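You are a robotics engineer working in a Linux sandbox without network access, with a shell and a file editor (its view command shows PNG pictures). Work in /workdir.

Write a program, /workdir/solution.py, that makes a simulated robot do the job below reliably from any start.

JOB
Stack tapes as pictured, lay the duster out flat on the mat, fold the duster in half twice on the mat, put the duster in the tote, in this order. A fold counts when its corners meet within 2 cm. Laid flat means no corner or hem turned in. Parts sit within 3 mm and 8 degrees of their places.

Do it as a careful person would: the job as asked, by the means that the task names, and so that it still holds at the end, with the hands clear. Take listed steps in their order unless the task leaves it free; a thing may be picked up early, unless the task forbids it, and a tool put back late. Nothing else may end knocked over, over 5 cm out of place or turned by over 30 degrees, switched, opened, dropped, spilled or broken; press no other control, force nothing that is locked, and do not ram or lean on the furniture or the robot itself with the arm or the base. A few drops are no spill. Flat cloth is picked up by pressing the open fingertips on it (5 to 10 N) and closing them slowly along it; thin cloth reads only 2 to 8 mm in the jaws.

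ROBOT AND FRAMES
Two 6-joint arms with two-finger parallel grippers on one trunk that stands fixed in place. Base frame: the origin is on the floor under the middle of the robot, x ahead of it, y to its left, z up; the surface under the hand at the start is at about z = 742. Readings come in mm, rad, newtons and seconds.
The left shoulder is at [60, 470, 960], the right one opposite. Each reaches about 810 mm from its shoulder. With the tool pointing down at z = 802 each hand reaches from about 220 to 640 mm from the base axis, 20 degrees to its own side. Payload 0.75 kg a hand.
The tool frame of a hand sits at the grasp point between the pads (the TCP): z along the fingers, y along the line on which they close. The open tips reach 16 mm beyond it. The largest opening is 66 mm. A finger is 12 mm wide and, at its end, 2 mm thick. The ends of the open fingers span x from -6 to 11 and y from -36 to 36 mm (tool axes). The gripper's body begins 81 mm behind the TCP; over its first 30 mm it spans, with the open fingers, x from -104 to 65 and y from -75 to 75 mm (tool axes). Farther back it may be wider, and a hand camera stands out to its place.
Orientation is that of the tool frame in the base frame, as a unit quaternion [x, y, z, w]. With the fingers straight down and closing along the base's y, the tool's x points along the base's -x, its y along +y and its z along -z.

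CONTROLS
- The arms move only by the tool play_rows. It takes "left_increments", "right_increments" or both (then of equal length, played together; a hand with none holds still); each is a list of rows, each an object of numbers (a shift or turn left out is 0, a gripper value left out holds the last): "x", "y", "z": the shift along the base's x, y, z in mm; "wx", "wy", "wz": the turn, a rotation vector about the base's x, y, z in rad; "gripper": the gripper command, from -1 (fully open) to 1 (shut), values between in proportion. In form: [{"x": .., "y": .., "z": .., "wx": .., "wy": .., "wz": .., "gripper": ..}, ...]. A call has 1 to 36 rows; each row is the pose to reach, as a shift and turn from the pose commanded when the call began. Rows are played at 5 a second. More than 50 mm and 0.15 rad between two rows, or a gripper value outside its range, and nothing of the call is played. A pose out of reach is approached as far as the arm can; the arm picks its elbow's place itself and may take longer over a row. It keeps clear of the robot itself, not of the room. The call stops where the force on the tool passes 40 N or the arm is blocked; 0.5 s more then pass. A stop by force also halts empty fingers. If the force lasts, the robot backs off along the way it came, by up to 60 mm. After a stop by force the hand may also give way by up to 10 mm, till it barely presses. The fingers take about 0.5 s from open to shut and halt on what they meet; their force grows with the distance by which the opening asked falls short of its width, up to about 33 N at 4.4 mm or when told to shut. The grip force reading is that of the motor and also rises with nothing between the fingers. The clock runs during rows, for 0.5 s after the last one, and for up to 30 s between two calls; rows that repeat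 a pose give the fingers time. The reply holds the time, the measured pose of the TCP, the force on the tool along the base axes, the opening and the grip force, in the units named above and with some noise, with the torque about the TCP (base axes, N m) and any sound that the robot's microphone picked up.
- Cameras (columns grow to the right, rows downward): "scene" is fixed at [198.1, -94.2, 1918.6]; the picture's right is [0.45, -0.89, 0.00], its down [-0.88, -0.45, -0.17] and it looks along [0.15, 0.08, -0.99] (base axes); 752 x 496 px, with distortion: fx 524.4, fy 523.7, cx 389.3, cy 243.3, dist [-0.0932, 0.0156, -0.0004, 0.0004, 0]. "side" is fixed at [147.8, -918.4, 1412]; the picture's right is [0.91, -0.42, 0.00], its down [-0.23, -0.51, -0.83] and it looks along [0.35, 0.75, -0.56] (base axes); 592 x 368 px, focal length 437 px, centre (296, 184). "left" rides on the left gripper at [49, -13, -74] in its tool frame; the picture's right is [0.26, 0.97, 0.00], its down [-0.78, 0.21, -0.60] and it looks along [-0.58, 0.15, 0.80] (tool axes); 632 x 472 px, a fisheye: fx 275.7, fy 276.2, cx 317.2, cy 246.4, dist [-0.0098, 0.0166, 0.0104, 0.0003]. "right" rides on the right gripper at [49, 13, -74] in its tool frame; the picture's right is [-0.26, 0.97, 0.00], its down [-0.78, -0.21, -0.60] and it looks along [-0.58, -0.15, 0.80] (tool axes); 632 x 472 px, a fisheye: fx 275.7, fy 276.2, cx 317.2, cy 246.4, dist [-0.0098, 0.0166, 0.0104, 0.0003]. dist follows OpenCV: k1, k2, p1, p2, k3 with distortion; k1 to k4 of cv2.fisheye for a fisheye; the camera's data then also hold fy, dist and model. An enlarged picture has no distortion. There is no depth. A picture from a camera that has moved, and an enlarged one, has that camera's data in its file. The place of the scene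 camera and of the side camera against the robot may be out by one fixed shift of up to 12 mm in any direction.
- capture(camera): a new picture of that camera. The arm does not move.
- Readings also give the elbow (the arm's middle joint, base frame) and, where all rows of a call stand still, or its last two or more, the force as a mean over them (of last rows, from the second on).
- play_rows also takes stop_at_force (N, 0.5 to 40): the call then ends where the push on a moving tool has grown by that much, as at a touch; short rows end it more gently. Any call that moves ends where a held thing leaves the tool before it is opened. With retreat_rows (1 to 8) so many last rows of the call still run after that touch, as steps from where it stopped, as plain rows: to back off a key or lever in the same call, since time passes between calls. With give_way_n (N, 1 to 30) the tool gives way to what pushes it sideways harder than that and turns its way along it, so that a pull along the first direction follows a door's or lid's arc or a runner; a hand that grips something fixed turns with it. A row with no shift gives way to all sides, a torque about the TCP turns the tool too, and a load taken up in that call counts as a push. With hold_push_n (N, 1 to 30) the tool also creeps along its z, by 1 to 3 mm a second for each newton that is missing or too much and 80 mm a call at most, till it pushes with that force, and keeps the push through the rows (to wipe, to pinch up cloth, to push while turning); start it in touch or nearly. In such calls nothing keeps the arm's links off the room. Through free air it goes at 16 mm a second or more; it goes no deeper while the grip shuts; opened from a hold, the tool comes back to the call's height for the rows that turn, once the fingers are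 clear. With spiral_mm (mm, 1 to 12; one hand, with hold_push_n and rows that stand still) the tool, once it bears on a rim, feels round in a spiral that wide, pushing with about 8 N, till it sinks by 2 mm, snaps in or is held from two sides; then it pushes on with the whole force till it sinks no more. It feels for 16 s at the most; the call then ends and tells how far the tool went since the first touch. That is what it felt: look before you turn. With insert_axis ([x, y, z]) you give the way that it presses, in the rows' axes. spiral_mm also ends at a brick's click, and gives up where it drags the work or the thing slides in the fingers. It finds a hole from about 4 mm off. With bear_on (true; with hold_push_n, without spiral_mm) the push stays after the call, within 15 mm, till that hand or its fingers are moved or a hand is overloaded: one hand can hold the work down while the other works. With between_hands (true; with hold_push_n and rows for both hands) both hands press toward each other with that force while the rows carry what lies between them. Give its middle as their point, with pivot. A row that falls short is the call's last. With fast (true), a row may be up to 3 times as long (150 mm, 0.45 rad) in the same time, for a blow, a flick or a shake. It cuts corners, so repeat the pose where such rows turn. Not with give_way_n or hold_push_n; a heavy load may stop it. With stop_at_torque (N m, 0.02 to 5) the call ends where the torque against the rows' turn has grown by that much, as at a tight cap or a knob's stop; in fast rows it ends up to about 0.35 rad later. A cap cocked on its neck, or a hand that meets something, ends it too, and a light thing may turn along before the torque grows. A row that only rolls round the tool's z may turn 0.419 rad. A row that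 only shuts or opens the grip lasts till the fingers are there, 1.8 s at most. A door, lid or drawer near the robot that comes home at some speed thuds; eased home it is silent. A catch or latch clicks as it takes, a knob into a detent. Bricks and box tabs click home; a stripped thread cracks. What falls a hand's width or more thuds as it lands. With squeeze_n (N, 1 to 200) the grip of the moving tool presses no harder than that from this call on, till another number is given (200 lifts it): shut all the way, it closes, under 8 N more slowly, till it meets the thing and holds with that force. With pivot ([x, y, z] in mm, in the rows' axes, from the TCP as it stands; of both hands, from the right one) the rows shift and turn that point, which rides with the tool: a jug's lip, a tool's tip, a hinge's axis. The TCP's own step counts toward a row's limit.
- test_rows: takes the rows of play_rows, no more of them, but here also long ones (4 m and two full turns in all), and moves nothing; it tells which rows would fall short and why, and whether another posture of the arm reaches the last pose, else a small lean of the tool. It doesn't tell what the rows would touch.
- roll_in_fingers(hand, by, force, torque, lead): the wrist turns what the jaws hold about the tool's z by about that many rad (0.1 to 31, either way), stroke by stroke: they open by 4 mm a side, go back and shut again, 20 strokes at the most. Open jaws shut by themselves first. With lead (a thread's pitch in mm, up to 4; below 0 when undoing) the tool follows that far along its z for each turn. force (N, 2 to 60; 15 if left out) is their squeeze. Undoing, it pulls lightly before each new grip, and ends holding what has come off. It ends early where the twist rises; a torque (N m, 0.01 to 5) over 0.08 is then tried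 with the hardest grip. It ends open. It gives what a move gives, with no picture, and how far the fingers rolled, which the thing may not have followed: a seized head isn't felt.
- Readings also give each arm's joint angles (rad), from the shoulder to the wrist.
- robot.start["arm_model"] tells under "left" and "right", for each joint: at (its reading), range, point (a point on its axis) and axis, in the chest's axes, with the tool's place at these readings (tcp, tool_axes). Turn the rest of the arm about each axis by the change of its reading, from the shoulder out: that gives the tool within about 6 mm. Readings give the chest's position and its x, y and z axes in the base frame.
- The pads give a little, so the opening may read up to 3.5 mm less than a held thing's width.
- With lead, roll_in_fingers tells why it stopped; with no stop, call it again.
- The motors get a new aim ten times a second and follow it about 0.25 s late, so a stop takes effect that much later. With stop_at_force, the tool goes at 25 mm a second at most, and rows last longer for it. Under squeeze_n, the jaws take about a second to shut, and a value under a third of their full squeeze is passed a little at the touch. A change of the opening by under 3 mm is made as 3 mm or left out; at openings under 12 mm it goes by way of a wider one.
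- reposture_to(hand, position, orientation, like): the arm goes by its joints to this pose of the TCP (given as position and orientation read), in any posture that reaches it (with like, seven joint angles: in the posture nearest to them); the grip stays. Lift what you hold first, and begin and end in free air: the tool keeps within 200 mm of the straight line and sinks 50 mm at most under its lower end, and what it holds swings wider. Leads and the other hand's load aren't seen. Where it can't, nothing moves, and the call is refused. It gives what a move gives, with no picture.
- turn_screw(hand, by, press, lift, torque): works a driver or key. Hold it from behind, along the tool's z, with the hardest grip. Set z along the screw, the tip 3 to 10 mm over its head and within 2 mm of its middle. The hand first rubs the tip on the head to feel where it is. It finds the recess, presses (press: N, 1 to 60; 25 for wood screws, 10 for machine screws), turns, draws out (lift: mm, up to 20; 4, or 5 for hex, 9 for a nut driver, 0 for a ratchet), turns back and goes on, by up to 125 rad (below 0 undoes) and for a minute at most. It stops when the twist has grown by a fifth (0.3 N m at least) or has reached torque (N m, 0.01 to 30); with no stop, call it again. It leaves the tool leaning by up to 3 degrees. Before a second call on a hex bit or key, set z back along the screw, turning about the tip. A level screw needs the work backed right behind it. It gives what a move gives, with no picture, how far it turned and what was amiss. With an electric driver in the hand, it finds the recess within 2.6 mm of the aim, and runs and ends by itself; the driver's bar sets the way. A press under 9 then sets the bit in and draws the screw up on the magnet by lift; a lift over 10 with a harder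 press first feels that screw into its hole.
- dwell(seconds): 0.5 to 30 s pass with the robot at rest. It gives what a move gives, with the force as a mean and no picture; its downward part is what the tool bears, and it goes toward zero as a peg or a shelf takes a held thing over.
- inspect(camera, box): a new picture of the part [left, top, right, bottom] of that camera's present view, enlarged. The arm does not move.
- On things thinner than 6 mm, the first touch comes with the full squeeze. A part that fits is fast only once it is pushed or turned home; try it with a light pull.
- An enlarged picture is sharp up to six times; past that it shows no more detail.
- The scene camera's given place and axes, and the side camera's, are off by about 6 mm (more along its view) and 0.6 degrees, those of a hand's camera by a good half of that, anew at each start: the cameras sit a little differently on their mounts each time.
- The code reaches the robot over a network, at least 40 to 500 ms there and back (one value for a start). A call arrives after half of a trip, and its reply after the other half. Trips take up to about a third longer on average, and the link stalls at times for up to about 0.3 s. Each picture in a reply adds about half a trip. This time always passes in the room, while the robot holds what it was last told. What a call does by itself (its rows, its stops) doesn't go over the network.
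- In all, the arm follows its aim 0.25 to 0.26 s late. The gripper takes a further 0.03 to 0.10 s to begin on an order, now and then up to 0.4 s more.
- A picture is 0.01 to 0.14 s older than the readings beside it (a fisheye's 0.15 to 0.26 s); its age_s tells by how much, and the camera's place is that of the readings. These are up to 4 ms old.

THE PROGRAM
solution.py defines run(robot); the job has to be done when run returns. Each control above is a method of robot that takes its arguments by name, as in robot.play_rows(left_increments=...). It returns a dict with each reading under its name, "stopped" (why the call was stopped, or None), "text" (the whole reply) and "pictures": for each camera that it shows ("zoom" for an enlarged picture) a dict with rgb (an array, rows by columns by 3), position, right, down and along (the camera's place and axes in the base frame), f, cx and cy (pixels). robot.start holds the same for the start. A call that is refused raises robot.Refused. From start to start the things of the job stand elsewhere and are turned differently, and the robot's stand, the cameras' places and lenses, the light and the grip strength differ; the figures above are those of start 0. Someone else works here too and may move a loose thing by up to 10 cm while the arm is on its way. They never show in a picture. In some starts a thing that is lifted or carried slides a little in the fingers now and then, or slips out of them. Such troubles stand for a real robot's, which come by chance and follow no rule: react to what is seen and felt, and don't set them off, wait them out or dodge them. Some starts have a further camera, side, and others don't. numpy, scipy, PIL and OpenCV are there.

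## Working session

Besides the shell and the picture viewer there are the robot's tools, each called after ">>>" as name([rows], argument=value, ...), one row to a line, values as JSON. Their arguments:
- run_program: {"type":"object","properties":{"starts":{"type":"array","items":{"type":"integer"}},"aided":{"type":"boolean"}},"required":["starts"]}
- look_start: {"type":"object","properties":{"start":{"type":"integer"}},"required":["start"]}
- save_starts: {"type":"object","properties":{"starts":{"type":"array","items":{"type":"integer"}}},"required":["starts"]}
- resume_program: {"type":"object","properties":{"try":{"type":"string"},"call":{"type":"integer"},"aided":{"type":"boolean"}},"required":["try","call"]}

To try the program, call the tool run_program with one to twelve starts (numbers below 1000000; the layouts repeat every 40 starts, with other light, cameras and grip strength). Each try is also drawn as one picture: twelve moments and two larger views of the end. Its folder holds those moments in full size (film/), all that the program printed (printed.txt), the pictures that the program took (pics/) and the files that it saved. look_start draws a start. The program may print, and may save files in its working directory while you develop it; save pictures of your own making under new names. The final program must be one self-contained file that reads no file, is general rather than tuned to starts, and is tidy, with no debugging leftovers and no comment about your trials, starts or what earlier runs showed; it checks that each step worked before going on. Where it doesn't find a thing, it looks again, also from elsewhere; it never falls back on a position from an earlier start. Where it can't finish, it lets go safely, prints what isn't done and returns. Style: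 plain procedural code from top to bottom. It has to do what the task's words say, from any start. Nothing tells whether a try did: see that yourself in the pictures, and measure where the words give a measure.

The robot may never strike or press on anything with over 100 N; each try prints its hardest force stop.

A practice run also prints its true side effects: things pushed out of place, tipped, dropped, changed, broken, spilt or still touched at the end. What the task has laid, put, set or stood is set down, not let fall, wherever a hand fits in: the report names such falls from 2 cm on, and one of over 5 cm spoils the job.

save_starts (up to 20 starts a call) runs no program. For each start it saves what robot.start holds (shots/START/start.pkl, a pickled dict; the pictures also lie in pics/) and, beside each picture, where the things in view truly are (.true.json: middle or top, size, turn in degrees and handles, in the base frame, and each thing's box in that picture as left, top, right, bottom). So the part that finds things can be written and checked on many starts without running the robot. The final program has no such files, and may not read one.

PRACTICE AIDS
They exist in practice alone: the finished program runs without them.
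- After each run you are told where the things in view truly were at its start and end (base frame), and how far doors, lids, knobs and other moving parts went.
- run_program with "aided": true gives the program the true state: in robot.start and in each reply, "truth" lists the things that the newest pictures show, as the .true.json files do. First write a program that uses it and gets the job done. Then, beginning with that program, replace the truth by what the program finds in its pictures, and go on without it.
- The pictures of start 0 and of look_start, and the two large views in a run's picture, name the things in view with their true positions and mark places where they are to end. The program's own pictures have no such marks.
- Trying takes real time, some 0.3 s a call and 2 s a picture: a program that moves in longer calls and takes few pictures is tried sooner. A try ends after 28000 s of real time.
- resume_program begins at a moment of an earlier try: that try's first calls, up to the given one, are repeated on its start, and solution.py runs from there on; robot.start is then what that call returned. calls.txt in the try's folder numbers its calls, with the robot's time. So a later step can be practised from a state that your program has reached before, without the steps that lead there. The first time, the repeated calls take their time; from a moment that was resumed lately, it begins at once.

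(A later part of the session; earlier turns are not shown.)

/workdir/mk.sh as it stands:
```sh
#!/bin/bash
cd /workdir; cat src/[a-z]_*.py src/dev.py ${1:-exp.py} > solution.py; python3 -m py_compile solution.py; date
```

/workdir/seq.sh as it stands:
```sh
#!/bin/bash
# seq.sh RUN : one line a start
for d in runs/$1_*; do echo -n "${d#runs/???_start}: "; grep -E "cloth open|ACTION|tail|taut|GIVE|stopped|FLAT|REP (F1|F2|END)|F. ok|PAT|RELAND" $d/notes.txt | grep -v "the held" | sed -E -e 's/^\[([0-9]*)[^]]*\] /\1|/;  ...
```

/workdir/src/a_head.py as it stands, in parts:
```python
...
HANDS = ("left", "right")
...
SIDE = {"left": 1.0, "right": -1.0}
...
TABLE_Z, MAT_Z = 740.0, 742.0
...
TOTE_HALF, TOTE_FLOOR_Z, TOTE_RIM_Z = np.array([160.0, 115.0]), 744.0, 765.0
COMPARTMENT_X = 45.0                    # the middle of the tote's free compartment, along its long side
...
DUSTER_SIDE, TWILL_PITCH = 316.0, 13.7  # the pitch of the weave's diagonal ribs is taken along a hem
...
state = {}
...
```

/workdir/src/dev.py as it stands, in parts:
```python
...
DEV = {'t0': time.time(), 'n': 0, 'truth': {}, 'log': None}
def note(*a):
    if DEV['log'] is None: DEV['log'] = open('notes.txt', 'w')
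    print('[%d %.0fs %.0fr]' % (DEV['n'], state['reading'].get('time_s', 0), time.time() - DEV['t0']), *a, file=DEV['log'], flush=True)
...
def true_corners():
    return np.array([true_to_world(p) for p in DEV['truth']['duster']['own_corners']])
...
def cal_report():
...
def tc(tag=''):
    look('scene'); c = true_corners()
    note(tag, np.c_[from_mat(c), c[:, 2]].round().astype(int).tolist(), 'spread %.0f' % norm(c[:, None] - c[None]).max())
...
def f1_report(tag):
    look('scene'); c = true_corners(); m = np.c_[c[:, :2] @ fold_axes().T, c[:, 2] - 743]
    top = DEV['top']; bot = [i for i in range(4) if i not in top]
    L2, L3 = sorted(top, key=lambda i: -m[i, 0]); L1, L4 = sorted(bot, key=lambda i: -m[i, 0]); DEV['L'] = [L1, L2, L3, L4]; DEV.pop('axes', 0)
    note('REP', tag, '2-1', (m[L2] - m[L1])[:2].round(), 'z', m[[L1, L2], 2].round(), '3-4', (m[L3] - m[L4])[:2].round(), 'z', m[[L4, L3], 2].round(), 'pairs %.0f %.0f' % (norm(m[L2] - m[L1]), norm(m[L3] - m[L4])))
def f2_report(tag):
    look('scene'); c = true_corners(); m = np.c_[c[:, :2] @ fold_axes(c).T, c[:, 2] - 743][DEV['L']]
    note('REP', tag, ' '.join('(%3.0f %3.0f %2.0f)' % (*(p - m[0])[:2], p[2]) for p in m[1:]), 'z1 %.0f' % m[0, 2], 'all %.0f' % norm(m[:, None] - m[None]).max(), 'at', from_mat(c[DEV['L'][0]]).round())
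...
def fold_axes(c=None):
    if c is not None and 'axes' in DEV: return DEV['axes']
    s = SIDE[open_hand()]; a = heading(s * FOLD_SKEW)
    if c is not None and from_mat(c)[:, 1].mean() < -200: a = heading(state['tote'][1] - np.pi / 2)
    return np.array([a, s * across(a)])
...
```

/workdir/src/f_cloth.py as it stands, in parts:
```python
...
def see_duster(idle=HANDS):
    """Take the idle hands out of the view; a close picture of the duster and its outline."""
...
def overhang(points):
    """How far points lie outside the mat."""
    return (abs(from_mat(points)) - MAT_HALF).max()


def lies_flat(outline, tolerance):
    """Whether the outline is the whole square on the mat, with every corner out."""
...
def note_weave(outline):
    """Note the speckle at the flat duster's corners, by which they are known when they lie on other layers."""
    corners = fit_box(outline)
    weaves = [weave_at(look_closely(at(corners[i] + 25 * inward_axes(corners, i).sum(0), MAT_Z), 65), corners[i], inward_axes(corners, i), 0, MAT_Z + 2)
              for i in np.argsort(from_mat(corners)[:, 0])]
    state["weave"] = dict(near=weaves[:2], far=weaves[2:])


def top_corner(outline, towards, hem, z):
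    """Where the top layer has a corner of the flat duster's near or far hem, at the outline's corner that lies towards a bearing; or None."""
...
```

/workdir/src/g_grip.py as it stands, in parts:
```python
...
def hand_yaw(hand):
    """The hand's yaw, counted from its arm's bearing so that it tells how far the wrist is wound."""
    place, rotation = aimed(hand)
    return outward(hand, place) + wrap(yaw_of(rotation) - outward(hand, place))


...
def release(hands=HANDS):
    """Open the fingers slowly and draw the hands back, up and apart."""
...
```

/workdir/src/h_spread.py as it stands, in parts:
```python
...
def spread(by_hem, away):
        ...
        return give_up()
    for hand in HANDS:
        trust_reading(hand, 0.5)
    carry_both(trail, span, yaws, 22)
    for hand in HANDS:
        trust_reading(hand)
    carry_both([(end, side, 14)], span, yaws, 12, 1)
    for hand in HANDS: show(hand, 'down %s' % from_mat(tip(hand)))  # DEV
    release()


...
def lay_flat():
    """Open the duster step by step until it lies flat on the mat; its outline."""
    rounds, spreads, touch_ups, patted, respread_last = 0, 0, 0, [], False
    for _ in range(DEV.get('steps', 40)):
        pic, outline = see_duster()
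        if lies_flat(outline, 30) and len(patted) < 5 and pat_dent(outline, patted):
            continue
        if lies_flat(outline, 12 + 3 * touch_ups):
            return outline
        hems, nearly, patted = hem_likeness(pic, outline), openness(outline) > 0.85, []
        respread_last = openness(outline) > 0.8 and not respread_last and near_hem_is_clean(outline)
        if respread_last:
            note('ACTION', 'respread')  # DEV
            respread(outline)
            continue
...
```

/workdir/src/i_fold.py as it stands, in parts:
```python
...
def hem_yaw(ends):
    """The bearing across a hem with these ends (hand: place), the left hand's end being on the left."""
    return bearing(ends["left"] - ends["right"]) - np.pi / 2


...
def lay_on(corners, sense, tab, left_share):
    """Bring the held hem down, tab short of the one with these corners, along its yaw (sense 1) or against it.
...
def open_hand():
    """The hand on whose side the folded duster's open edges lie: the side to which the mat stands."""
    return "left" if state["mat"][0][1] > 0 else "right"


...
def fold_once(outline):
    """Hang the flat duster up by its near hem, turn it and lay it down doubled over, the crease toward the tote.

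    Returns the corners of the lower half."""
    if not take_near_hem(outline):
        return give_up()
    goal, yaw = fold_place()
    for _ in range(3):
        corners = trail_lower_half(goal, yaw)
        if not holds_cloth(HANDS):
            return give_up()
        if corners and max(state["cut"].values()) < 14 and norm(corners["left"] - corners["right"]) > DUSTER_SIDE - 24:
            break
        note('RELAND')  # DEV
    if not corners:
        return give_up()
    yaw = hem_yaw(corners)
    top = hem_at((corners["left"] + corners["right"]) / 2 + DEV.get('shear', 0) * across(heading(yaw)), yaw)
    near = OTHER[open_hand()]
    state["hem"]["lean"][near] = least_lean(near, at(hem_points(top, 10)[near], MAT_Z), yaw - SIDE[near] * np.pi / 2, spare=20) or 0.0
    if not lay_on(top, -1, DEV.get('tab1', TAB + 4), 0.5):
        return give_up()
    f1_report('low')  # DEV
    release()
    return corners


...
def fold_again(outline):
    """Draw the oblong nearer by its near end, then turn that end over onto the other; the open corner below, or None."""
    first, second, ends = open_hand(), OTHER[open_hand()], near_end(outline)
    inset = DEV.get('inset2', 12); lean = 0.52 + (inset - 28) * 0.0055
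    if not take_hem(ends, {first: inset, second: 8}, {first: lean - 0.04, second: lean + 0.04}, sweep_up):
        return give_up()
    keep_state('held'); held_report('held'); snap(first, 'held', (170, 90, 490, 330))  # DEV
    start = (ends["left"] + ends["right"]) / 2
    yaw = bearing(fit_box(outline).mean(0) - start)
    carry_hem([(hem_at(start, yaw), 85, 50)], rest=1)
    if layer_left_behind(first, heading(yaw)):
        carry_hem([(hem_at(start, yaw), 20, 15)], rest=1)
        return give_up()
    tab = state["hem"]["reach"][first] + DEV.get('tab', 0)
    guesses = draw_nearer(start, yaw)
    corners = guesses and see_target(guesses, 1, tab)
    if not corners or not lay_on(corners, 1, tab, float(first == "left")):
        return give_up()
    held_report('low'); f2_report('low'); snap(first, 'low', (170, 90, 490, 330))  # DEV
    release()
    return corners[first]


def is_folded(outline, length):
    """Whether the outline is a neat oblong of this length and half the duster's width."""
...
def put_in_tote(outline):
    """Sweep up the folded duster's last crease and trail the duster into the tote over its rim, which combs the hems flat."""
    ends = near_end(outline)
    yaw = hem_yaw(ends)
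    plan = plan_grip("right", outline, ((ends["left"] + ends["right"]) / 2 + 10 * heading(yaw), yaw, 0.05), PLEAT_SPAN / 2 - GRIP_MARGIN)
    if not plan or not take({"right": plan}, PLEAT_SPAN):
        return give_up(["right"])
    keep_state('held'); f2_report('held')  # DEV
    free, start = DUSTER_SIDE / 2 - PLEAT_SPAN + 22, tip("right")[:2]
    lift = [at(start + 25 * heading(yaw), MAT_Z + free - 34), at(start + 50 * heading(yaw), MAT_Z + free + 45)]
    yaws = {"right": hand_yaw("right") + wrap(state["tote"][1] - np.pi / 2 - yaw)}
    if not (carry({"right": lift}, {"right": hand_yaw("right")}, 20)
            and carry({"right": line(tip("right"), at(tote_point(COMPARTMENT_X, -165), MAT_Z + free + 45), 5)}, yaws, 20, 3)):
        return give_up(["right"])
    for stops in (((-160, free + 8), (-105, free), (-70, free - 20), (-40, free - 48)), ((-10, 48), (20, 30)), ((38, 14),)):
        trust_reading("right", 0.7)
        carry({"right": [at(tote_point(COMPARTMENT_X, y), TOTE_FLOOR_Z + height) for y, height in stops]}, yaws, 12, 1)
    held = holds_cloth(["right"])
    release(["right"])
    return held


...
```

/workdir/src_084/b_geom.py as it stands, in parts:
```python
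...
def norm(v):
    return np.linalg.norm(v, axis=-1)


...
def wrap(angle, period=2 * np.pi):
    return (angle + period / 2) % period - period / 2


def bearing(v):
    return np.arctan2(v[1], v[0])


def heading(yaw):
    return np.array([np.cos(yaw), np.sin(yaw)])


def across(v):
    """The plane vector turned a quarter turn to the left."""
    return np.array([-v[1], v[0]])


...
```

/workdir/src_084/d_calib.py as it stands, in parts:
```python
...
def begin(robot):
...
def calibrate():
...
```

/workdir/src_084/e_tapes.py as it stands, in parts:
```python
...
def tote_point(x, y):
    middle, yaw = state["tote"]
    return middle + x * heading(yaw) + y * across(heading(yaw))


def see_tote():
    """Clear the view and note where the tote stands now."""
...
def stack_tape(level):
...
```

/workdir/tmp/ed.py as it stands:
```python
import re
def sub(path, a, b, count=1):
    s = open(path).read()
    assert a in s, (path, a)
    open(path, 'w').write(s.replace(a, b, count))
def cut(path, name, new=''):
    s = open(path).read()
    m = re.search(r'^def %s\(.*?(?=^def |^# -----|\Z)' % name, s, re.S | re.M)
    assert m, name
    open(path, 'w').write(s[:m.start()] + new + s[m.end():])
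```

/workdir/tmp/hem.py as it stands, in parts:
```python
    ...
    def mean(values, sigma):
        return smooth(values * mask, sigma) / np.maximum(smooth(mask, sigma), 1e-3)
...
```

View /workdir/tmp/m.png

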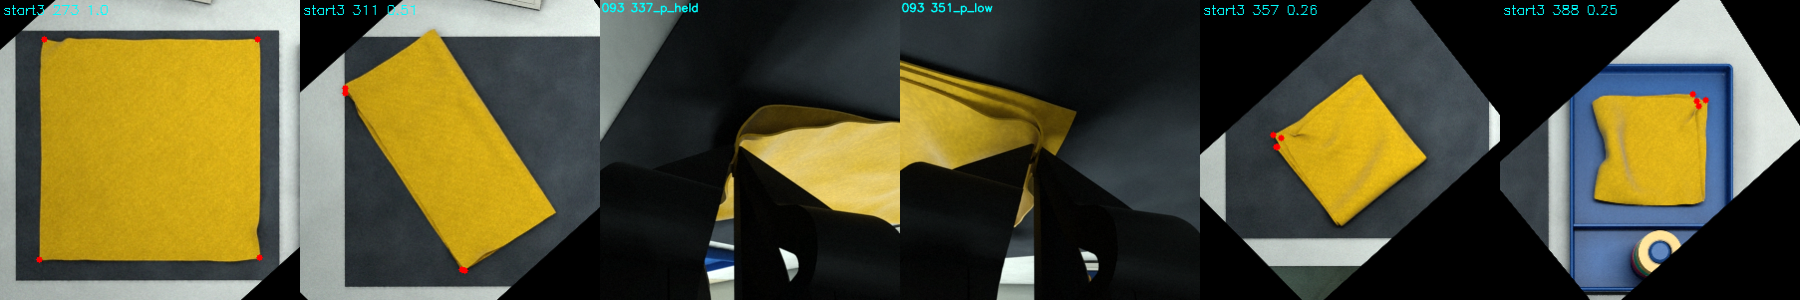

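```bash
cd /workdir; cat > tmp/p.py <<'EOF'
exec(open('tmp/ed.py').read())
F = 'src/i_fold.py'
sub(F, "DEV.get('shear', 0) * across(heading(yaw))", "DEV.get('shear', 6) * SIDE[open_hand()] * across(heading(yaw))")
sub(F, "DEV.get('tab', 0)", "DEV.get('tab', -1)")
sub(F, "if not corners or not lay_on(corners, 1, tab, float(first == \"left\")):",
       "aside = DEV.get('aside', 3) * SIDE[first] * across(heading(yaw))\n    if not corners or not lay_on({hand: corners[hand] + aside for hand in HANDS}, 1, tab, float(first == \"left\")):")
sub(F, '''    yaws = {"right": hand_yaw("right") + wrap(state["tote"][1] - np.pi / 2 - yaw)}
''', '''    sense, yaws = np.sign(np.sin(hand_yaw("right") - yaw)), {"right": state["tote"][1]}
    DEV['sense'] = sense  # DEV
''')
sub(F, 'tote_point(COMPARTMENT_X, -165)', 'tote_point(COMPARTMENT_X, -165 * sense)')
sub(F, 'tote_point(COMPARTMENT_X, y), TOTE_FLOOR_Z', 'tote_point(COMPARTMENT_X, y * sense), TOTE_FLOOR_Z')
sub('src/dev.py', "heading(state['tote'][1] - np.pi / 2)", "heading(state['tote'][1] - DEV.get('sense', 1) * np.pi / 2)")
sub('src/h_spread.py', '''        pic, outline = see_duster()
        if lies_flat(outline, 30)''', '''        pic, outline = see_duster()
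        if time.time() - DEV['t0'] > DEV.get('limit', 1e9): break  # DEV
        if lies_flat(outline, 30)''')
open('src/j_job.py', 'w').write('''# ---------------------------------------------------------------- the job

def corner_miss(outline, below, towards, hem, layers):
    """How far the top layer's corner lies from the one below; where it does not show, how far the outline's does."""
    top = top_corner(outline, towards, hem, MAT_Z + 1 + 2 * layers)
    miss = (outline[(outline @ heading(towards)).argmax()] if top is None else top) - below
    note('REP seen', top is not None, (fold_axes() @ miss).round())  # DEV
    return norm(miss)


def fold_duster():
    """Lay the duster flat and fold it twice; tells whether its corners meet."""
    outline = lay_flat()
    note_weave(outline)
    tc('FLAT')  # DEV
    below = fold_once(outline)
    outline = see_duster()[1]
    f1_report('F1') if 'top' in DEV else 0  # DEV
    if not below or not is_folded(outline, DUSTER_SIDE):
        return False
    if max(corner_miss(outline, below[hand], hem_yaw(below) + SIDE[hand] * 0.75 * np.pi, "near", 2) for hand in HANDS) > DEV.get('tol', 20):
        return False
    for _ in range(3):
        below = fold_again(outline)
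        outline = see_duster()[1]
        if below or not is_folded(outline, DUSTER_SIDE):
            break
    f2_report('F2')  # DEV
    return (below and is_folded(outline, DUSTER_SIDE / 2)
            and corner_miss(outline, below[open_hand()], hem_yaw(below) + SIDE[open_hand()] * np.pi / 4, "far", 4) <= DEV.get('tol', 20))


def from_compartment(points):
    """Places in the axes of the tote, counted from the middle of its free compartment."""
    way = heading(state["tote"][1])
    return (points - tote_point(COMPARTMENT_X, 0)) @ np.array([way, across(way)]).T


def stow_duster():
    """Put the folded duster in the tote; tells whether it lies there, still folded."""
    for attempt in range(4):
        see_tote()
        outline = see_duster()[1]
        inside, neat = abs(from_compartment(outline)).max() < TOTE_HALF[1] + 3, is_folded(outline, DUSTER_SIDE / 2)
        if inside: f2_report('END'); [top_corner(outline, bearing(np.array([1, SIDE[open_hand()]]) @ fold_axes(true_corners())), 'far', MAT_Z + 11)]  # DEV
        if inside or not neat or overhang(outline.mean(0)) > 0 or attempt == 3:
            return inside and neat
        put_in_tote(outline)


''')
sub(F, '''    release()
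    return corners[first]''', '''    release()
    return corners''')
sub(F, "the open corner below, or None.", "the corners below, or False.")
EOF
python3 tmp/p.py; cat > full.py <<'EOF'
@guarded
def run(robot):
    DEV['rng'] = rng = np.random.default_rng(int(abs(robot.start['left_position'][0]) * 10)); DEV['limit'] = 1150; DEV['tol'] = 40
    begin(robot); calibrate(); cal_report()
    for level in range(4): stack_tape(level)
    while time.time() - DEV['t0'] < DEV['limit']:
        if fold_duster():
            note('STOW ok', stow_duster()); break
        note('F. ok False')
EOF
./mk.sh full.py; python3 chk.py
```

```text
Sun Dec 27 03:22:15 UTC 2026
```

>>> run_program(starts=[50,51,53,54,55,56,57,58,59,42,46,44], aided=true)

```text
start 50: the program ran to its end; ended at 662 s after 364 calls; force stops 0; side effects: none; picture: runs/094_start50/film.png
truly, at the start (base frame, mm): black tape roll middle [398.0, 278.0, 749.0], turned 87.0 degrees; red tape roll middle [309.0, 293.0, 749.0], turned -79.0 degrees; green tape roll middle [431.0, 434.0, 749.0], turned -51.0 degrees; yellow tape roll middle [304.0, 426.0, 749.0], turned 30.0 degrees; duster middle [642.0, 344.0, 761.0], its own corners [[677.0, 403.0, 741.0], [728.0, 325.0, 747.0], [552.0, 318.0, 741.0], [603.0, 365.0, 741.0]], 20% lying open; mat top [468.0, -18.0, 742.0], turned -90.0 degrees; tote top [513.0, -353.0, 744.0], turned -90.0 degrees; tote middle [468.0, -353.0, 782.0], turned -90.0 degrees
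truly, at the end (base frame, mm): black tape roll middle [351.0, -353.0, 753.0], turned 21.0 degrees; red tape roll middle [352.0, -353.0, 772.0], turned -145.0 degrees; green tape roll middle [353.0, -353.0, 791.0], turned -142.0 degrees; yellow tape roll middle [352.0, -353.0, 810.0], turned -55.0 degrees; duster middle [513.0, -352.0, 752.0], its own corners [[442.0, -423.0, 745.0], [486.0, -441.0, 746.0], [437.0, -424.0, 753.0], [447.0, -437.0, 745.0]], 25% lying open; mat top [468.0, -18.0, 742.0], turned -90.0 degrees; tote top [513.0, -353.0, 744.0], turned -90.0 degrees; wire hank middle [345.0, -831.0, 753.0], turned 90.0 degrees; tote middle [468.0, -353.0, 782.0], turned -90.0 degrees; wire hank middle [433.0, -874.0, 753.0], turned 90.0 degrees; wire hank middle [331.0, -918.0, 753.0], turned 90.0 degrees

start 51: the program ran to its end; ended at 660 s after 327 calls; force stops 0; side effects: none; picture: runs/094_start51/film.png
truly, at the start (base frame, mm): black tape roll middle [398.0, 217.0, 749.0], turned -179.0 degrees; red tape roll middle [311.0, 200.0, 749.0], turned -118.0 degrees; green tape roll middle [383.0, 329.0, 749.0], turned 9.0 degrees; yellow tape roll middle [298.0, 332.0, 749.0], turned -171.0 degrees; duster middle [601.0, 244.0, 755.0], its own corners [[652.0, 284.0, 741.0], [694.0, 213.0, 760.0], [534.0, 247.0, 741.0], [529.0, 342.0, 741.0]], 27% lying open; mat top [468.0, -68.0, 742.0], turned -90.0 degrees; tote top [513.0, -403.0, 744.0], turned -90.0 degrees; tote middle [468.0, -403.0, 782.0], turned -90.0 degrees
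truly, at the end (base frame, mm): black tape roll middle [352.0, -404.0, 753.0], turned 118.0 degrees; red tape roll middle [353.0, -402.0, 772.0], turned -179.0 degrees; green tape roll middle [353.0, -403.0, 791.0], turned -70.0 degrees; yellow tape roll middle [352.0, -403.0, 810.0], turned 143.0 degrees; duster middle [473.0, -39.0, 743.0], its own corners [[316.0, -194.0, 750.0], [630.0, -193.0, 743.0], [632.0, 112.0, 743.0], [323.0, 104.0, 743.0]], 98% lying open; mat top [468.0, -68.0, 742.0], turned -90.0 degrees; tote top [513.0, -403.0, 744.0], turned -90.0 degrees; tote middle [468.0, -403.0, 782.0], turned -90.0 degrees; wire hank middle [345.0, -881.0, 753.0], turned 90.0 degrees; wire hank middle [433.0, -924.0, 753.0], turned 90.0 degrees
EXC Unfinished('the duster could not be laid flat') (1636, 'lay_flat')

start 53: the program ran to its end; ended at 466 s after 272 calls; force stops 0; side effects: none; picture: runs/094_start53/film.png
truly, at the start (base frame, mm): black tape roll middle [412.0, 227.0, 749.0], turned 94.0 degrees; red tape roll middle [323.0, 175.0, 749.0], turned 94.0 degrees; green tape roll middle [410.0, 355.0, 749.0], turned -157.0 degrees; yellow tape roll middle [320.0, 317.0, 749.0], turned 99.0 degrees; duster middle [587.0, 236.0, 759.0], its own corners [[645.0, 264.0, 741.0], [662.0, 181.0, 755.0], [499.0, 238.0, 741.0], [567.0, 354.0, 741.0]], 27% lying open; mat top [468.0, -68.0, 742.0], turned -90.0 degrees; tote top [513.0, -403.0, 744.0], turned -90.0 degrees
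truly, at the end (base frame, mm): black tape roll middle [352.0, -403.0, 753.0], turned 24.0 degrees; red tape roll middle [352.0, -404.0, 772.0], turned 37.0 degrees; green tape roll middle [353.0, -403.0, 791.0], turned 116.0 degrees; yellow tape roll middle [353.0, -403.0, 810.0], turned 26.0 degrees; duster middle [394.0, 1.0, 751.0], its own corners [[339.0, 120.0, 759.0], [366.0, -164.0, 764.0], [380.0, -135.0, 743.0], [345.0, 159.0, 741.0]], 33% lying open; mat top [468.0, -68.0, 742.0], turned -90.0 degrees; tote top [513.0, -403.0, 744.0], turned -90.0 degrees; tote middle [468.0, -403.0, 782.0], turned -90.0 degrees; wire hank middle [345.0, -881.0, 753.0], turned 90.0 degrees
EXC Unfinished('the duster could not be laid flat') (1636, 'lay_flat')

start 54: the program ran to its end; ended at 585 s after 371 calls; force stops 0; side effects: none; picture: runs/094_start54/film.png
truly, at the start (base frame, mm): black tape roll middle [425.0, 372.0, 749.0], turned 170.0 degrees; red tape roll middle [406.0, 206.0, 749.0], turned 92.0 degrees; green tape roll middle [373.0, 284.0, 749.0], turned 2.0 degrees; yellow tape roll middle [297.0, 413.0, 749.0], turned 159.0 degrees; duster middle [618.0, 233.0, 757.0], its own corners [[665.0, 279.0, 741.0], [713.0, 202.0, 755.0], [548.0, 228.0, 741.0], [550.0, 333.0, 741.0]], 25% lying open; mat top [468.0, -68.0, 742.0], turned -90.0 degrees; tote top [513.0, -403.0, 744.0], turned -90.0 degrees; tote middle [468.0, -403.0, 782.0], turned -90.0 degrees
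truly, at the end (base frame, mm): black tape roll middle [351.0, -403.0, 753.0], turned 90.0 degrees; red tape roll middle [352.0, -404.0, 772.0], turned 24.0 degrees; green tape roll middle [353.0, -402.0, 791.0], turned -73.0 degrees; yellow tape roll middle [351.0, -404.0, 810.0], turned 68.0 degrees; duster middle [508.0, -404.0, 749.0], its own corners [[431.0, -479.0, 747.0], [435.0, -483.0, 745.0], [433.0, -467.0, 755.0], [440.0, -485.0, 747.0]], 26% lying open; mat top [468.0, -68.0, 742.0], turned -90.0 degrees; tote top [513.0, -403.0, 744.0], turned -90.0 degrees; tote middle [468.0, -403.0, 782.0], turned -90.0 degrees; wire hank middle [345.0, -881.0, 753.0], turned 90.0 degrees; wire hank middle [433.0, -924.0, 753.0], turned 90.0 degrees

start 55: the program ran to its end; ended at 587 s after 287 calls; force stops 0; side effects: none; picture: runs/094_start55/film.png
truly, at the start (base frame, mm): black tape roll middle [403.0, 268.0, 749.0], turned 110.0 degrees; red tape roll middle [385.0, 174.0, 749.0], turned -31.0 degrees; green tape roll middle [331.0, 370.0, 749.0], turned -105.0 degrees; yellow tape roll middle [291.0, 247.0, 749.0], turned 113.0 degrees; duster middle [597.0, 290.0, 757.0], its own corners [[658.0, 301.0, 741.0], [661.0, 214.0, 750.0], [528.0, 321.0, 741.0], [599.0, 402.0, 741.0]], 27% lying open; mat top [468.0, -68.0, 742.0], turned -90.0 degrees; tote top [513.0, -403.0, 744.0], turned -90.0 degrees; tote middle [468.0, -403.0, 782.0], turned -90.0 degrees
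truly, at the end (base frame, mm): black tape roll middle [353.0, -403.0, 753.0], turned 34.0 degrees; red tape roll middle [353.0, -403.0, 772.0], turned -95.0 degrees; green tape roll middle [354.0, -403.0, 791.0], turned 169.0 degrees; yellow tape roll middle [352.0, -404.0, 810.0], turned 58.0 degrees; duster middle [487.0, -52.0, 743.0], its own corners [[649.0, -203.0, 752.0], [333.0, -213.0, 750.0], [324.0, 101.0, 743.0], [627.0, 102.0, 751.0]], 100% lying open; mat top [468.0, -68.0, 742.0], turned -90.0 degrees; tote top [513.0, -403.0, 744.0], turned -90.0 degrees; tote middle [468.0, -403.0, 782.0], turned -90.0 degrees; wire hank middle [345.0, -881.0, 753.0], turned 90.0 degrees
EXC Unfinished('the duster could not be laid flat') (1636, 'lay_flat')

start 56: the program ran to its end; ended at 645 s after 410 calls; force stops 0; side effects: none; picture: runs/094_start56/film.png
truly, at the start (base frame, mm): black tape roll middle [412.0, 270.0, 749.0], turned 73.0 degrees; red tape roll middle [355.0, 135.0, 751.0], turned 67.0 degrees; green tape roll middle [305.0, 404.0, 749.0], turned 165.0 degrees; yellow tape roll middle [301.0, 302.0, 749.0], turned -164.0 degrees; duster middle [575.0, 221.0, 757.0], its own corners [[631.0, 254.0, 741.0], [663.0, 178.0, 757.0], [482.0, 217.0, 741.0], [483.0, 301.0, 741.0]], 27% lying open; mat top [468.0, -68.0, 742.0], turned -90.0 degrees; tote top [513.0, -403.0, 744.0], turned -90.0 degrees
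truly, at the end (base frame, mm): black tape roll middle [351.0, -404.0, 753.0], turned -3.0 degrees; red tape roll middle [352.0, -403.0, 772.0], turned 9.0 degrees; green tape roll middle [351.0, -404.0, 791.0], turned 75.0 degrees; yellow tape roll middle [352.0, -403.0, 810.0], turned 125.0 degrees; duster middle [506.0, -399.0, 749.0], its own corners [[437.0, -468.0, 756.0], [442.0, -482.0, 754.0], [430.0, -474.0, 749.0], [432.0, -477.0, 745.0]], 26% lying open; mat top [468.0, -68.0, 742.0], turned -90.0 degrees; tote top [513.0, -403.0, 744.0], turned -90.0 degrees; tote middle [468.0, -403.0, 782.0], turned -90.0 degrees; wire hank middle [345.0, -881.0, 753.0], turned 90.0 degrees

start 57: the program ran to its end; ended at 748 s after 407 calls; force stops 0; side effects: none; picture: runs/094_start57/film.png
truly, at the start (base frame, mm): black tape roll middle [472.0, 353.0, 749.0], turned 94.0 degrees; red tape roll middle [318.0, 240.0, 751.0], turned -121.0 degrees; green tape roll middle [433.0, 460.0, 749.0], turned 2.0 degrees; yellow tape roll middle [361.0, 374.0, 749.0], turned 111.0 degrees; duster middle [675.0, 379.0, 758.0], its own corners [[727.0, 413.0, 741.0], [758.0, 337.0, 754.0], [592.0, 381.0, 741.0], [600.0, 481.0, 741.0]], 25% lying open; mat top [518.0, 82.0, 742.0], turned -90.0 degrees; tote top [563.0, -253.0, 744.0], turned -90.0 degrees; tote middle [518.0, -253.0, 782.0], turned -90.0 degrees
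truly, at the end (base frame, mm): black tape roll middle [403.0, -252.0, 753.0], turned 32.0 degrees; red tape roll middle [403.0, -253.0, 772.0], turned -157.0 degrees; green tape roll middle [403.0, -253.0, 791.0], turned -65.0 degrees; yellow tape roll middle [403.0, -253.0, 810.0], turned 52.0 degrees; duster middle [414.0, 18.0, 748.0], its own corners [[448.0, 117.0, 743.0], [444.0, 114.0, 745.0], [421.0, 104.0, 774.0], [386.0, -47.0, 759.0]], 26% lying open; mat top [518.0, 82.0, 742.0], turned -90.0 degrees; tote top [563.0, -253.0, 744.0], turned -90.0 degrees; wire hank middle [395.0, -731.0, 753.0], turned 90.0 degrees; wire hank middle [381.0, -818.0, 753.0], turned 90.0 degrees; wire hank middle [483.0, -774.0, 753.0], turned 90.0 degrees; wire hank middle [488.0, -873.0, 753.0], turned 90.0 degrees; wire hank middle [386.0, -910.0, 753.0], turned 90.0 degrees

start 58: the program ran to its end; ended at 556 s after 276 calls; force stops 0; side effects: none; picture: runs/094_start58/film.png
truly, at the start (base frame, mm): black tape roll middle [420.0, 201.0, 749.0], turned -52.0 degrees; red tape roll middle [287.0, 184.0, 749.0], turned 149.0 degrees; green tape roll middle [485.0, 415.0, 749.0], turned 99.0 degrees; yellow tape roll middle [368.0, 302.0, 749.0], turned -179.0 degrees; duster middle [594.0, 328.0, 759.0], its own corners [[665.0, 370.0, 741.0], [659.0, 267.0, 764.0], [505.0, 331.0, 741.0], [601.0, 431.0, 741.0]], 24% lying open; mat top [468.0, -68.0, 742.0], turned -90.0 degrees; tote top [513.0, -403.0, 744.0], turned -90.0 degrees; tote middle [468.0, -403.0, 782.0], turned -90.0 degrees
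truly, at the end (base frame, mm): black tape roll middle [353.0, -403.0, 753.0], turned -121.0 degrees; red tape roll middle [351.0, -404.0, 772.0], turned 93.0 degrees; green tape roll middle [352.0, -404.0, 791.0], turned -2.0 degrees; yellow tape roll middle [353.0, -402.0, 810.0], turned 103.0 degrees; duster middle [485.0, 22.0, 747.0], its own corners [[541.0, -197.0, 746.0], [326.0, -7.0, 743.0], [495.0, 243.0, 741.0], [399.0, 41.0, 750.0]], 56% lying open; mat top [468.0, -68.0, 742.0], turned -90.0 degrees; tote top [513.0, -403.0, 744.0], turned -90.0 degrees; tote middle [468.0, -403.0, 782.0], turned -90.0 degrees; wire hank middle [345.0, -881.0, 753.0], turned 90.0 degrees
EXC Unfinished('the duster could not be laid flat') (1636, 'lay_flat')

start 59: the program ran to its end; ended at 564 s after 323 calls; force stops 0; side effects: none; picture: runs/094_start59/film.png
truly, at the start (base frame, mm): black tape roll middle [304.0, 96.0, 751.0], turned -175.0 degrees; red tape roll middle [289.0, 347.0, 749.0], turned -99.0 degrees; green tape roll middle [514.0, 362.0, 749.0], turned 89.0 degrees; yellow tape roll middle [358.0, 198.0, 749.0], turned 26.0 degrees; duster middle [506.0, 184.0, 757.0], its own corners [[564.0, 219.0, 741.0], [606.0, 150.0, 761.0], [414.0, 179.0, 741.0], [472.0, 284.0, 741.0]], 28% lying open; mat top [418.0, -118.0, 742.0], turned -90.0 degrees; tote top [463.0, -453.0, 744.0], turned -90.0 degrees
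truly, at the end (base frame, mm): black tape roll middle [303.0, -453.0, 753.0], turned 118.0 degrees; red tape roll middle [302.0, -454.0, 772.0], turned 164.0 degrees; green tape roll middle [303.0, -453.0, 791.0], turned -21.0 degrees; yellow tape roll middle [302.0, -454.0, 810.0], turned -55.0 degrees; duster middle [430.0, -122.0, 744.0], its own corners [[277.0, 31.0, 743.0], [273.0, -238.0, 751.0], [568.0, -167.0, 744.0], [592.0, 23.0, 746.0]], 86% lying open; mat top [418.0, -118.0, 742.0], turned -90.0 degrees; tote top [463.0, -453.0, 744.0], turned -90.0 degrees; tote middle [418.0, -453.0, 782.0], turned -90.0 degrees; wire hank middle [295.0, -931.0, 753.0], turned 90.0 degrees
EXC Unfinished('the duster could not be laid flat') (1636, 'lay_flat')

start 42: the program ran to its end; ended at 579 s after 377 calls; force stops 0; side effects: none; picture: runs/094_start42/film.png
truly, at the start (base frame, mm): black tape roll middle [446.0, 163.0, 749.0], turned -5.0 degrees; red tape roll middle [399.0, 360.0, 749.0], turned 92.0 degrees; green tape roll middle [351.0, 205.0, 749.0], turned -76.0 degrees; yellow tape roll middle [299.0, 310.0, 749.0], turned -169.0 degrees; duster middle [623.0, 318.0, 759.0], its own corners [[688.0, 338.0, 741.0], [683.0, 247.0, 748.0], [525.0, 345.0, 743.0], [560.0, 402.0, 744.0]], 22% lying open; mat top [468.0, -68.0, 742.0], turned -90.0 degrees; tote top [513.0, -403.0, 744.0], turned -90.0 degrees
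truly, at the end (base frame, mm): black tape roll middle [351.0, -403.0, 753.0], turned -71.0 degrees; red tape roll middle [352.0, -404.0, 772.0], turned 0.0 degrees; green tape roll middle [353.0, -403.0, 791.0], turned -150.0 degrees; yellow tape roll middle [353.0, -403.0, 810.0], turned 117.0 degrees; duster middle [508.0, -403.0, 751.0], its own corners [[436.0, -484.0, 747.0], [436.0, -473.0, 749.0], [437.0, -464.0, 764.0], [437.0, -483.0, 745.0]], 25% lying open; mat top [468.0, -68.0, 742.0], turned -90.0 degrees; tote top [513.0, -403.0, 744.0], turned -90.0 degrees; tote middle [468.0, -403.0, 782.0], turned -90.0 degrees; wire hank middle [345.0, -881.0, 753.0], turned 90.0 degrees

start 46: the program ran to its end; ended at 680 s after 426 calls; force stops 0; side effects: none; picture: runs/094_start46/film.png
truly, at the start (base frame, mm): black tape roll middle [409.0, 356.0, 749.0], turned 82.0 degrees; red tape roll middle [339.0, 245.0, 751.0], turned 151.0 degrees; green tape roll middle [347.0, 522.0, 749.0], turned -6.0 degrees; yellow tape roll middle [300.0, 395.0, 749.0], turned 81.0 degrees; duster middle [617.0, 348.0, 757.0], its own corners [[662.0, 391.0, 741.0], [704.0, 312.0, 755.0], [519.0, 322.0, 741.0], [590.0, 464.0, 741.0]], 26% lying open; mat top [468.0, 32.0, 742.0], turned -90.0 degrees; tote top [513.0, -303.0, 744.0], turned -90.0 degrees; tote middle [468.0, -303.0, 782.0], turned -90.0 degrees
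truly, at the end (base frame, mm): black tape roll middle [352.0, -303.0, 753.0], turned 11.0 degrees; red tape roll middle [351.0, -304.0, 772.0], turned 101.0 degrees; green tape roll middle [352.0, -304.0, 791.0], turned -106.0 degrees; yellow tape roll middle [353.0, -304.0, 810.0], turned 11.0 degrees; duster middle [509.0, -293.0, 750.0], its own corners [[579.0, -358.0, 749.0], [571.0, -377.0, 749.0], [583.0, -371.0, 747.0], [572.0, -376.0, 745.0]], 24% lying open; mat top [468.0, 32.0, 742.0], turned -90.0 degrees; tote top [512.0, -303.0, 744.0], turned -90.0 degrees; wire hank middle [345.0, -781.0, 753.0], turned 90.0 degrees; wire hank middle [433.0, -824.0, 753.0], turned 90.0 degrees; wire hank middle [332.0, -868.0, 753.0], turned 90.0 degrees; tote middle [467.0, -303.0, 782.0], turned -90.0 degrees

start 44: the program ran to its end; ended at 520 s after 290 calls; force stops 0; side effects: none; picture: runs/094_start44/film.png
truly, at the start (base frame, mm): black tape roll middle [326.0, 465.0, 749.0], turned 93.0 degrees; red tape roll middle [407.0, 250.0, 749.0], turned -122.0 degrees; green tape roll middle [400.0, 370.0, 749.0], turned 99.0 degrees; yellow tape roll middle [307.0, 199.0, 751.0], turned -35.0 degrees; duster middle [594.0, 307.0, 758.0], its own corners [[643.0, 342.0, 741.0], [678.0, 277.0, 762.0], [496.0, 234.0, 741.0], [503.0, 389.0, 741.0]], 26% lying open; mat top [468.0, -18.0, 742.0], turned -90.0 degrees; tote top [513.0, -353.0, 744.0], turned -90.0 degrees; tote middle [468.0, -353.0, 782.0], turned -90.0 degrees
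truly, at the end (base frame, mm): black tape roll middle [352.0, -353.0, 753.0], turned 0.0 degrees; red tape roll middle [351.0, -354.0, 772.0], turned 178.0 degrees; green tape roll middle [352.0, -353.0, 791.0], turned 12.0 degrees; yellow tape roll middle [353.0, -353.0, 810.0], turned -84.0 degrees; duster middle [456.0, 16.0, 744.0], its own corners [[317.0, -162.0, 743.0], [315.0, 129.0, 743.0], [596.0, 181.0, 741.0], [628.0, -118.0, 743.0]], 97% lying open; mat top [468.0, -18.0, 742.0], turned -90.0 degrees; tote top [513.0, -353.0, 744.0], turned -90.0 degrees; wire hank middle [345.0, -831.0, 753.0], turned 90.0 degrees; tote middle [468.0, -353.0, 782.0], turned -90.0 degrees; wire hank middle [433.0, -874.0, 753.0], turned 90.0 degrees; wire hank middle [331.0, -918.0, 753.0], turned 90.0 degrees
EXC Unfinished('the duster could not be laid flat') (1636, 'lay_flat')
```

```bash
cd /workdir; ./seq.sh 094 | cut -c1-700; grep -E "REP (F1|F2|END|seen|held \()|Error" runs/094_*/notes.txt | sed -e 's/runs.094_start//; s/.notes.txt:\[\([0-9]*\)[^]]*\]/ \1/; s/REP //' | cut -c1-100
```

```text
42: .22@178 open .41@196 t367 S362T .57@226 hem S256F .99@255 FLAT:446 .50@294 F1:6,7 .25@342 F2:21 .25@347 .23@375 END:27 
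44: .26@164 open .42@181 t375 S355T .56@210 hem GU .56@235 hem S222F .96@263 hem S263F .97@290 
46: .26@204 open .38@221 t373 S381T .66@250 hem GU .67@272 hem S257F 1.00@299 FLAT:452 .50@340 F1:4,6 .25@388 F2:19 .25@393 .22@424 END:21 
50: .19@168 open .35@185 t315 S307T .64@214 hem S255F .99@243 FLAT:446 .48@282 F1:11,13 .26@329 F2:26 .26@334 .24@362 END:52 
51: .26@229 open .58@246 t401 S344T .77@274 hem GU .78@299 hem S219F .99@327 
53: .26@165 open .42@182 t407 GU .38@203 t408 S378T .61@231 hem GU .30@252 hem GU .31@272 
54: .24@175 open .60@192 t421 S362T .69@220 hem S251F 1.00@246 FLAT:443 .50@285 F1:12,10 .26@333 F2:14 .26@338 .24@369 END:21 
55: .26@180 open GU .28@198 open .50@216 t407 S246T .98@242 respread GU 1.00@287 
56: .25@166 open GU .26@184 open .44@202 t397 S368T .75@233 hem S247F .94@259 respread 1.00@286 FLAT:443 .51@324 F1:13,14 .26@372 F2:14 .26@377 .25@408 END:15 
57: .24@177 open .38@194 t396 S412T .47@221 hem S254F .98@249 FLAT:444 .50@288 F1:10,7 GU .49@326 GU .47@361 .25@406 F2:176 F.F 
58: .24@168 open GU .24@185 open .41@202 t377 GU .34@223 t381 S376T .53@253 hem GU .55@276 
59: .27@175 open .41@192 t380 S385T .47@221 hem S270F .84@254 respread .86@300 hem GU .86@323 
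42 295 F1 2-1 [ 1. -6.] z [0. 3.] 3-4 [ 4. -4.] z [6. 9.] pairs 6 7
42 296 seen True [10. -4.]
42 297 seen True [-0. -8.]
42 343 F2 (  8  -8  1) (  8  -7  3) ( -4  -4 18) z1 0 all 21 at [ -57. -108.]
42 344 seen True [ 5. -1.]
42 364 held ( 19  -7  0) ( 15  -9  2) (  3  -7 18) z1 0 all 24 at [ -56. -109.]
42 376 END (  1   1  4) (-10   1  6) (-19   0 21) z1 2 all 27 at [ -31. -415.]
46 341 F1 2-1 [ 4. -1.] z [2. 3.] 3-4 [ 4. -3.] z [0. 3.] pairs 4 6
46 342 seen True [ 4. -5.]
46 343 seen True [ 5. -6.]
46 389 F2 ( -4  11  2) ( 10   3  2) ( -8  -1  5) z1 0 all 19 at [-39. 107.]
46 390 seen True [ -1. -12.]
46 413 held ( -5  12  2) (  4   4  4) (-12   1  6) z1 0 all 16 at [-41. 105.]
46 425 END ( -5  11  4) (  1  -1  6) (-18   7  6) z1 2 all 21 at [ 104. -408.]
50 283 F1 2-1 [7. 8.] z [0. 0.] 3-4 [ 6. -2.] z [ 0. 11.] pairs 11 13
50 284 seen True [ 3. -3.]
50 285 seen True [10.  8.]
50 330 F2 (-13  22  0) (  7  17  0) ( -8  23 11) z1 1 all 26 at [ -19. -102.]
50 331 seen True [-6.  6.]
50 351 held ( -5  26  0) (  2  15  0) ( -2  24 12) z1 0 all 27 at [ -19. -103.]
50 363 END (-18  44  2) ( -4  39  2) (-17  49 10) z1 3 all 52 at [  18. -423.]
54 286 F1 2-1 [ 7. -5.] z [0. 9.] 3-4 [ 6. -2.] z [0. 8.] pairs 12 10
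54 287 seen True [5. 1.]
54 288 seen True [ 4. -6.]
54 334 F2 (  6  -3  3) ( 12  -5  3) (  2  -5 11) z1 0 all 14 at [-57. -95.]
54 335 seen True [-5. -0.]
54 358 held (  6  -3  3) ( 10  -5  3) ( -6  -0 11) z1 0 all 19 at [-57. -95.]
54 370 END ( -4   4  4) (  2  -5  4) (-16   2 12) z1 2 all 21 at [ -33. -415.]
56 325 F1 2-1 [ 2. -8.] z [ 0. 10.] 3-4 [ 7. -1.] z [ 0. 12.] pairs 13 14
56 326 seen True [ 8. -3.]
56 327 seen True [-0. -8.]
56 373 F2 (  5  -5  2) ( 10  -5  9) (  4  -3 12) z1 0 all 14 at [-60. -89.]
56 374 seen True [-4.  4.]
56 397 held (  3  -4  3) (  7  -5 10) ( -6  -3 11) z1 0 all 13 at [-60. -89.]
56 409 END ( -3   2  6) (  5 -10 11) ( -9  -5 13) z1 2 all 15 at [ -36. -409.]
57 289 F1 2-1 [-9. -4.] z [0. 2.] 3-4 [-0. -4.] z [2. 8.] pairs 10 7
57 290 seen True [ 2. -7.]
57 291 seen True [ 5. -5.]
57 407 F2 ( -5  -0  2) (-30   5 31) (-144 -100 16) z1 0 all 176 at [-70.  35.]
```

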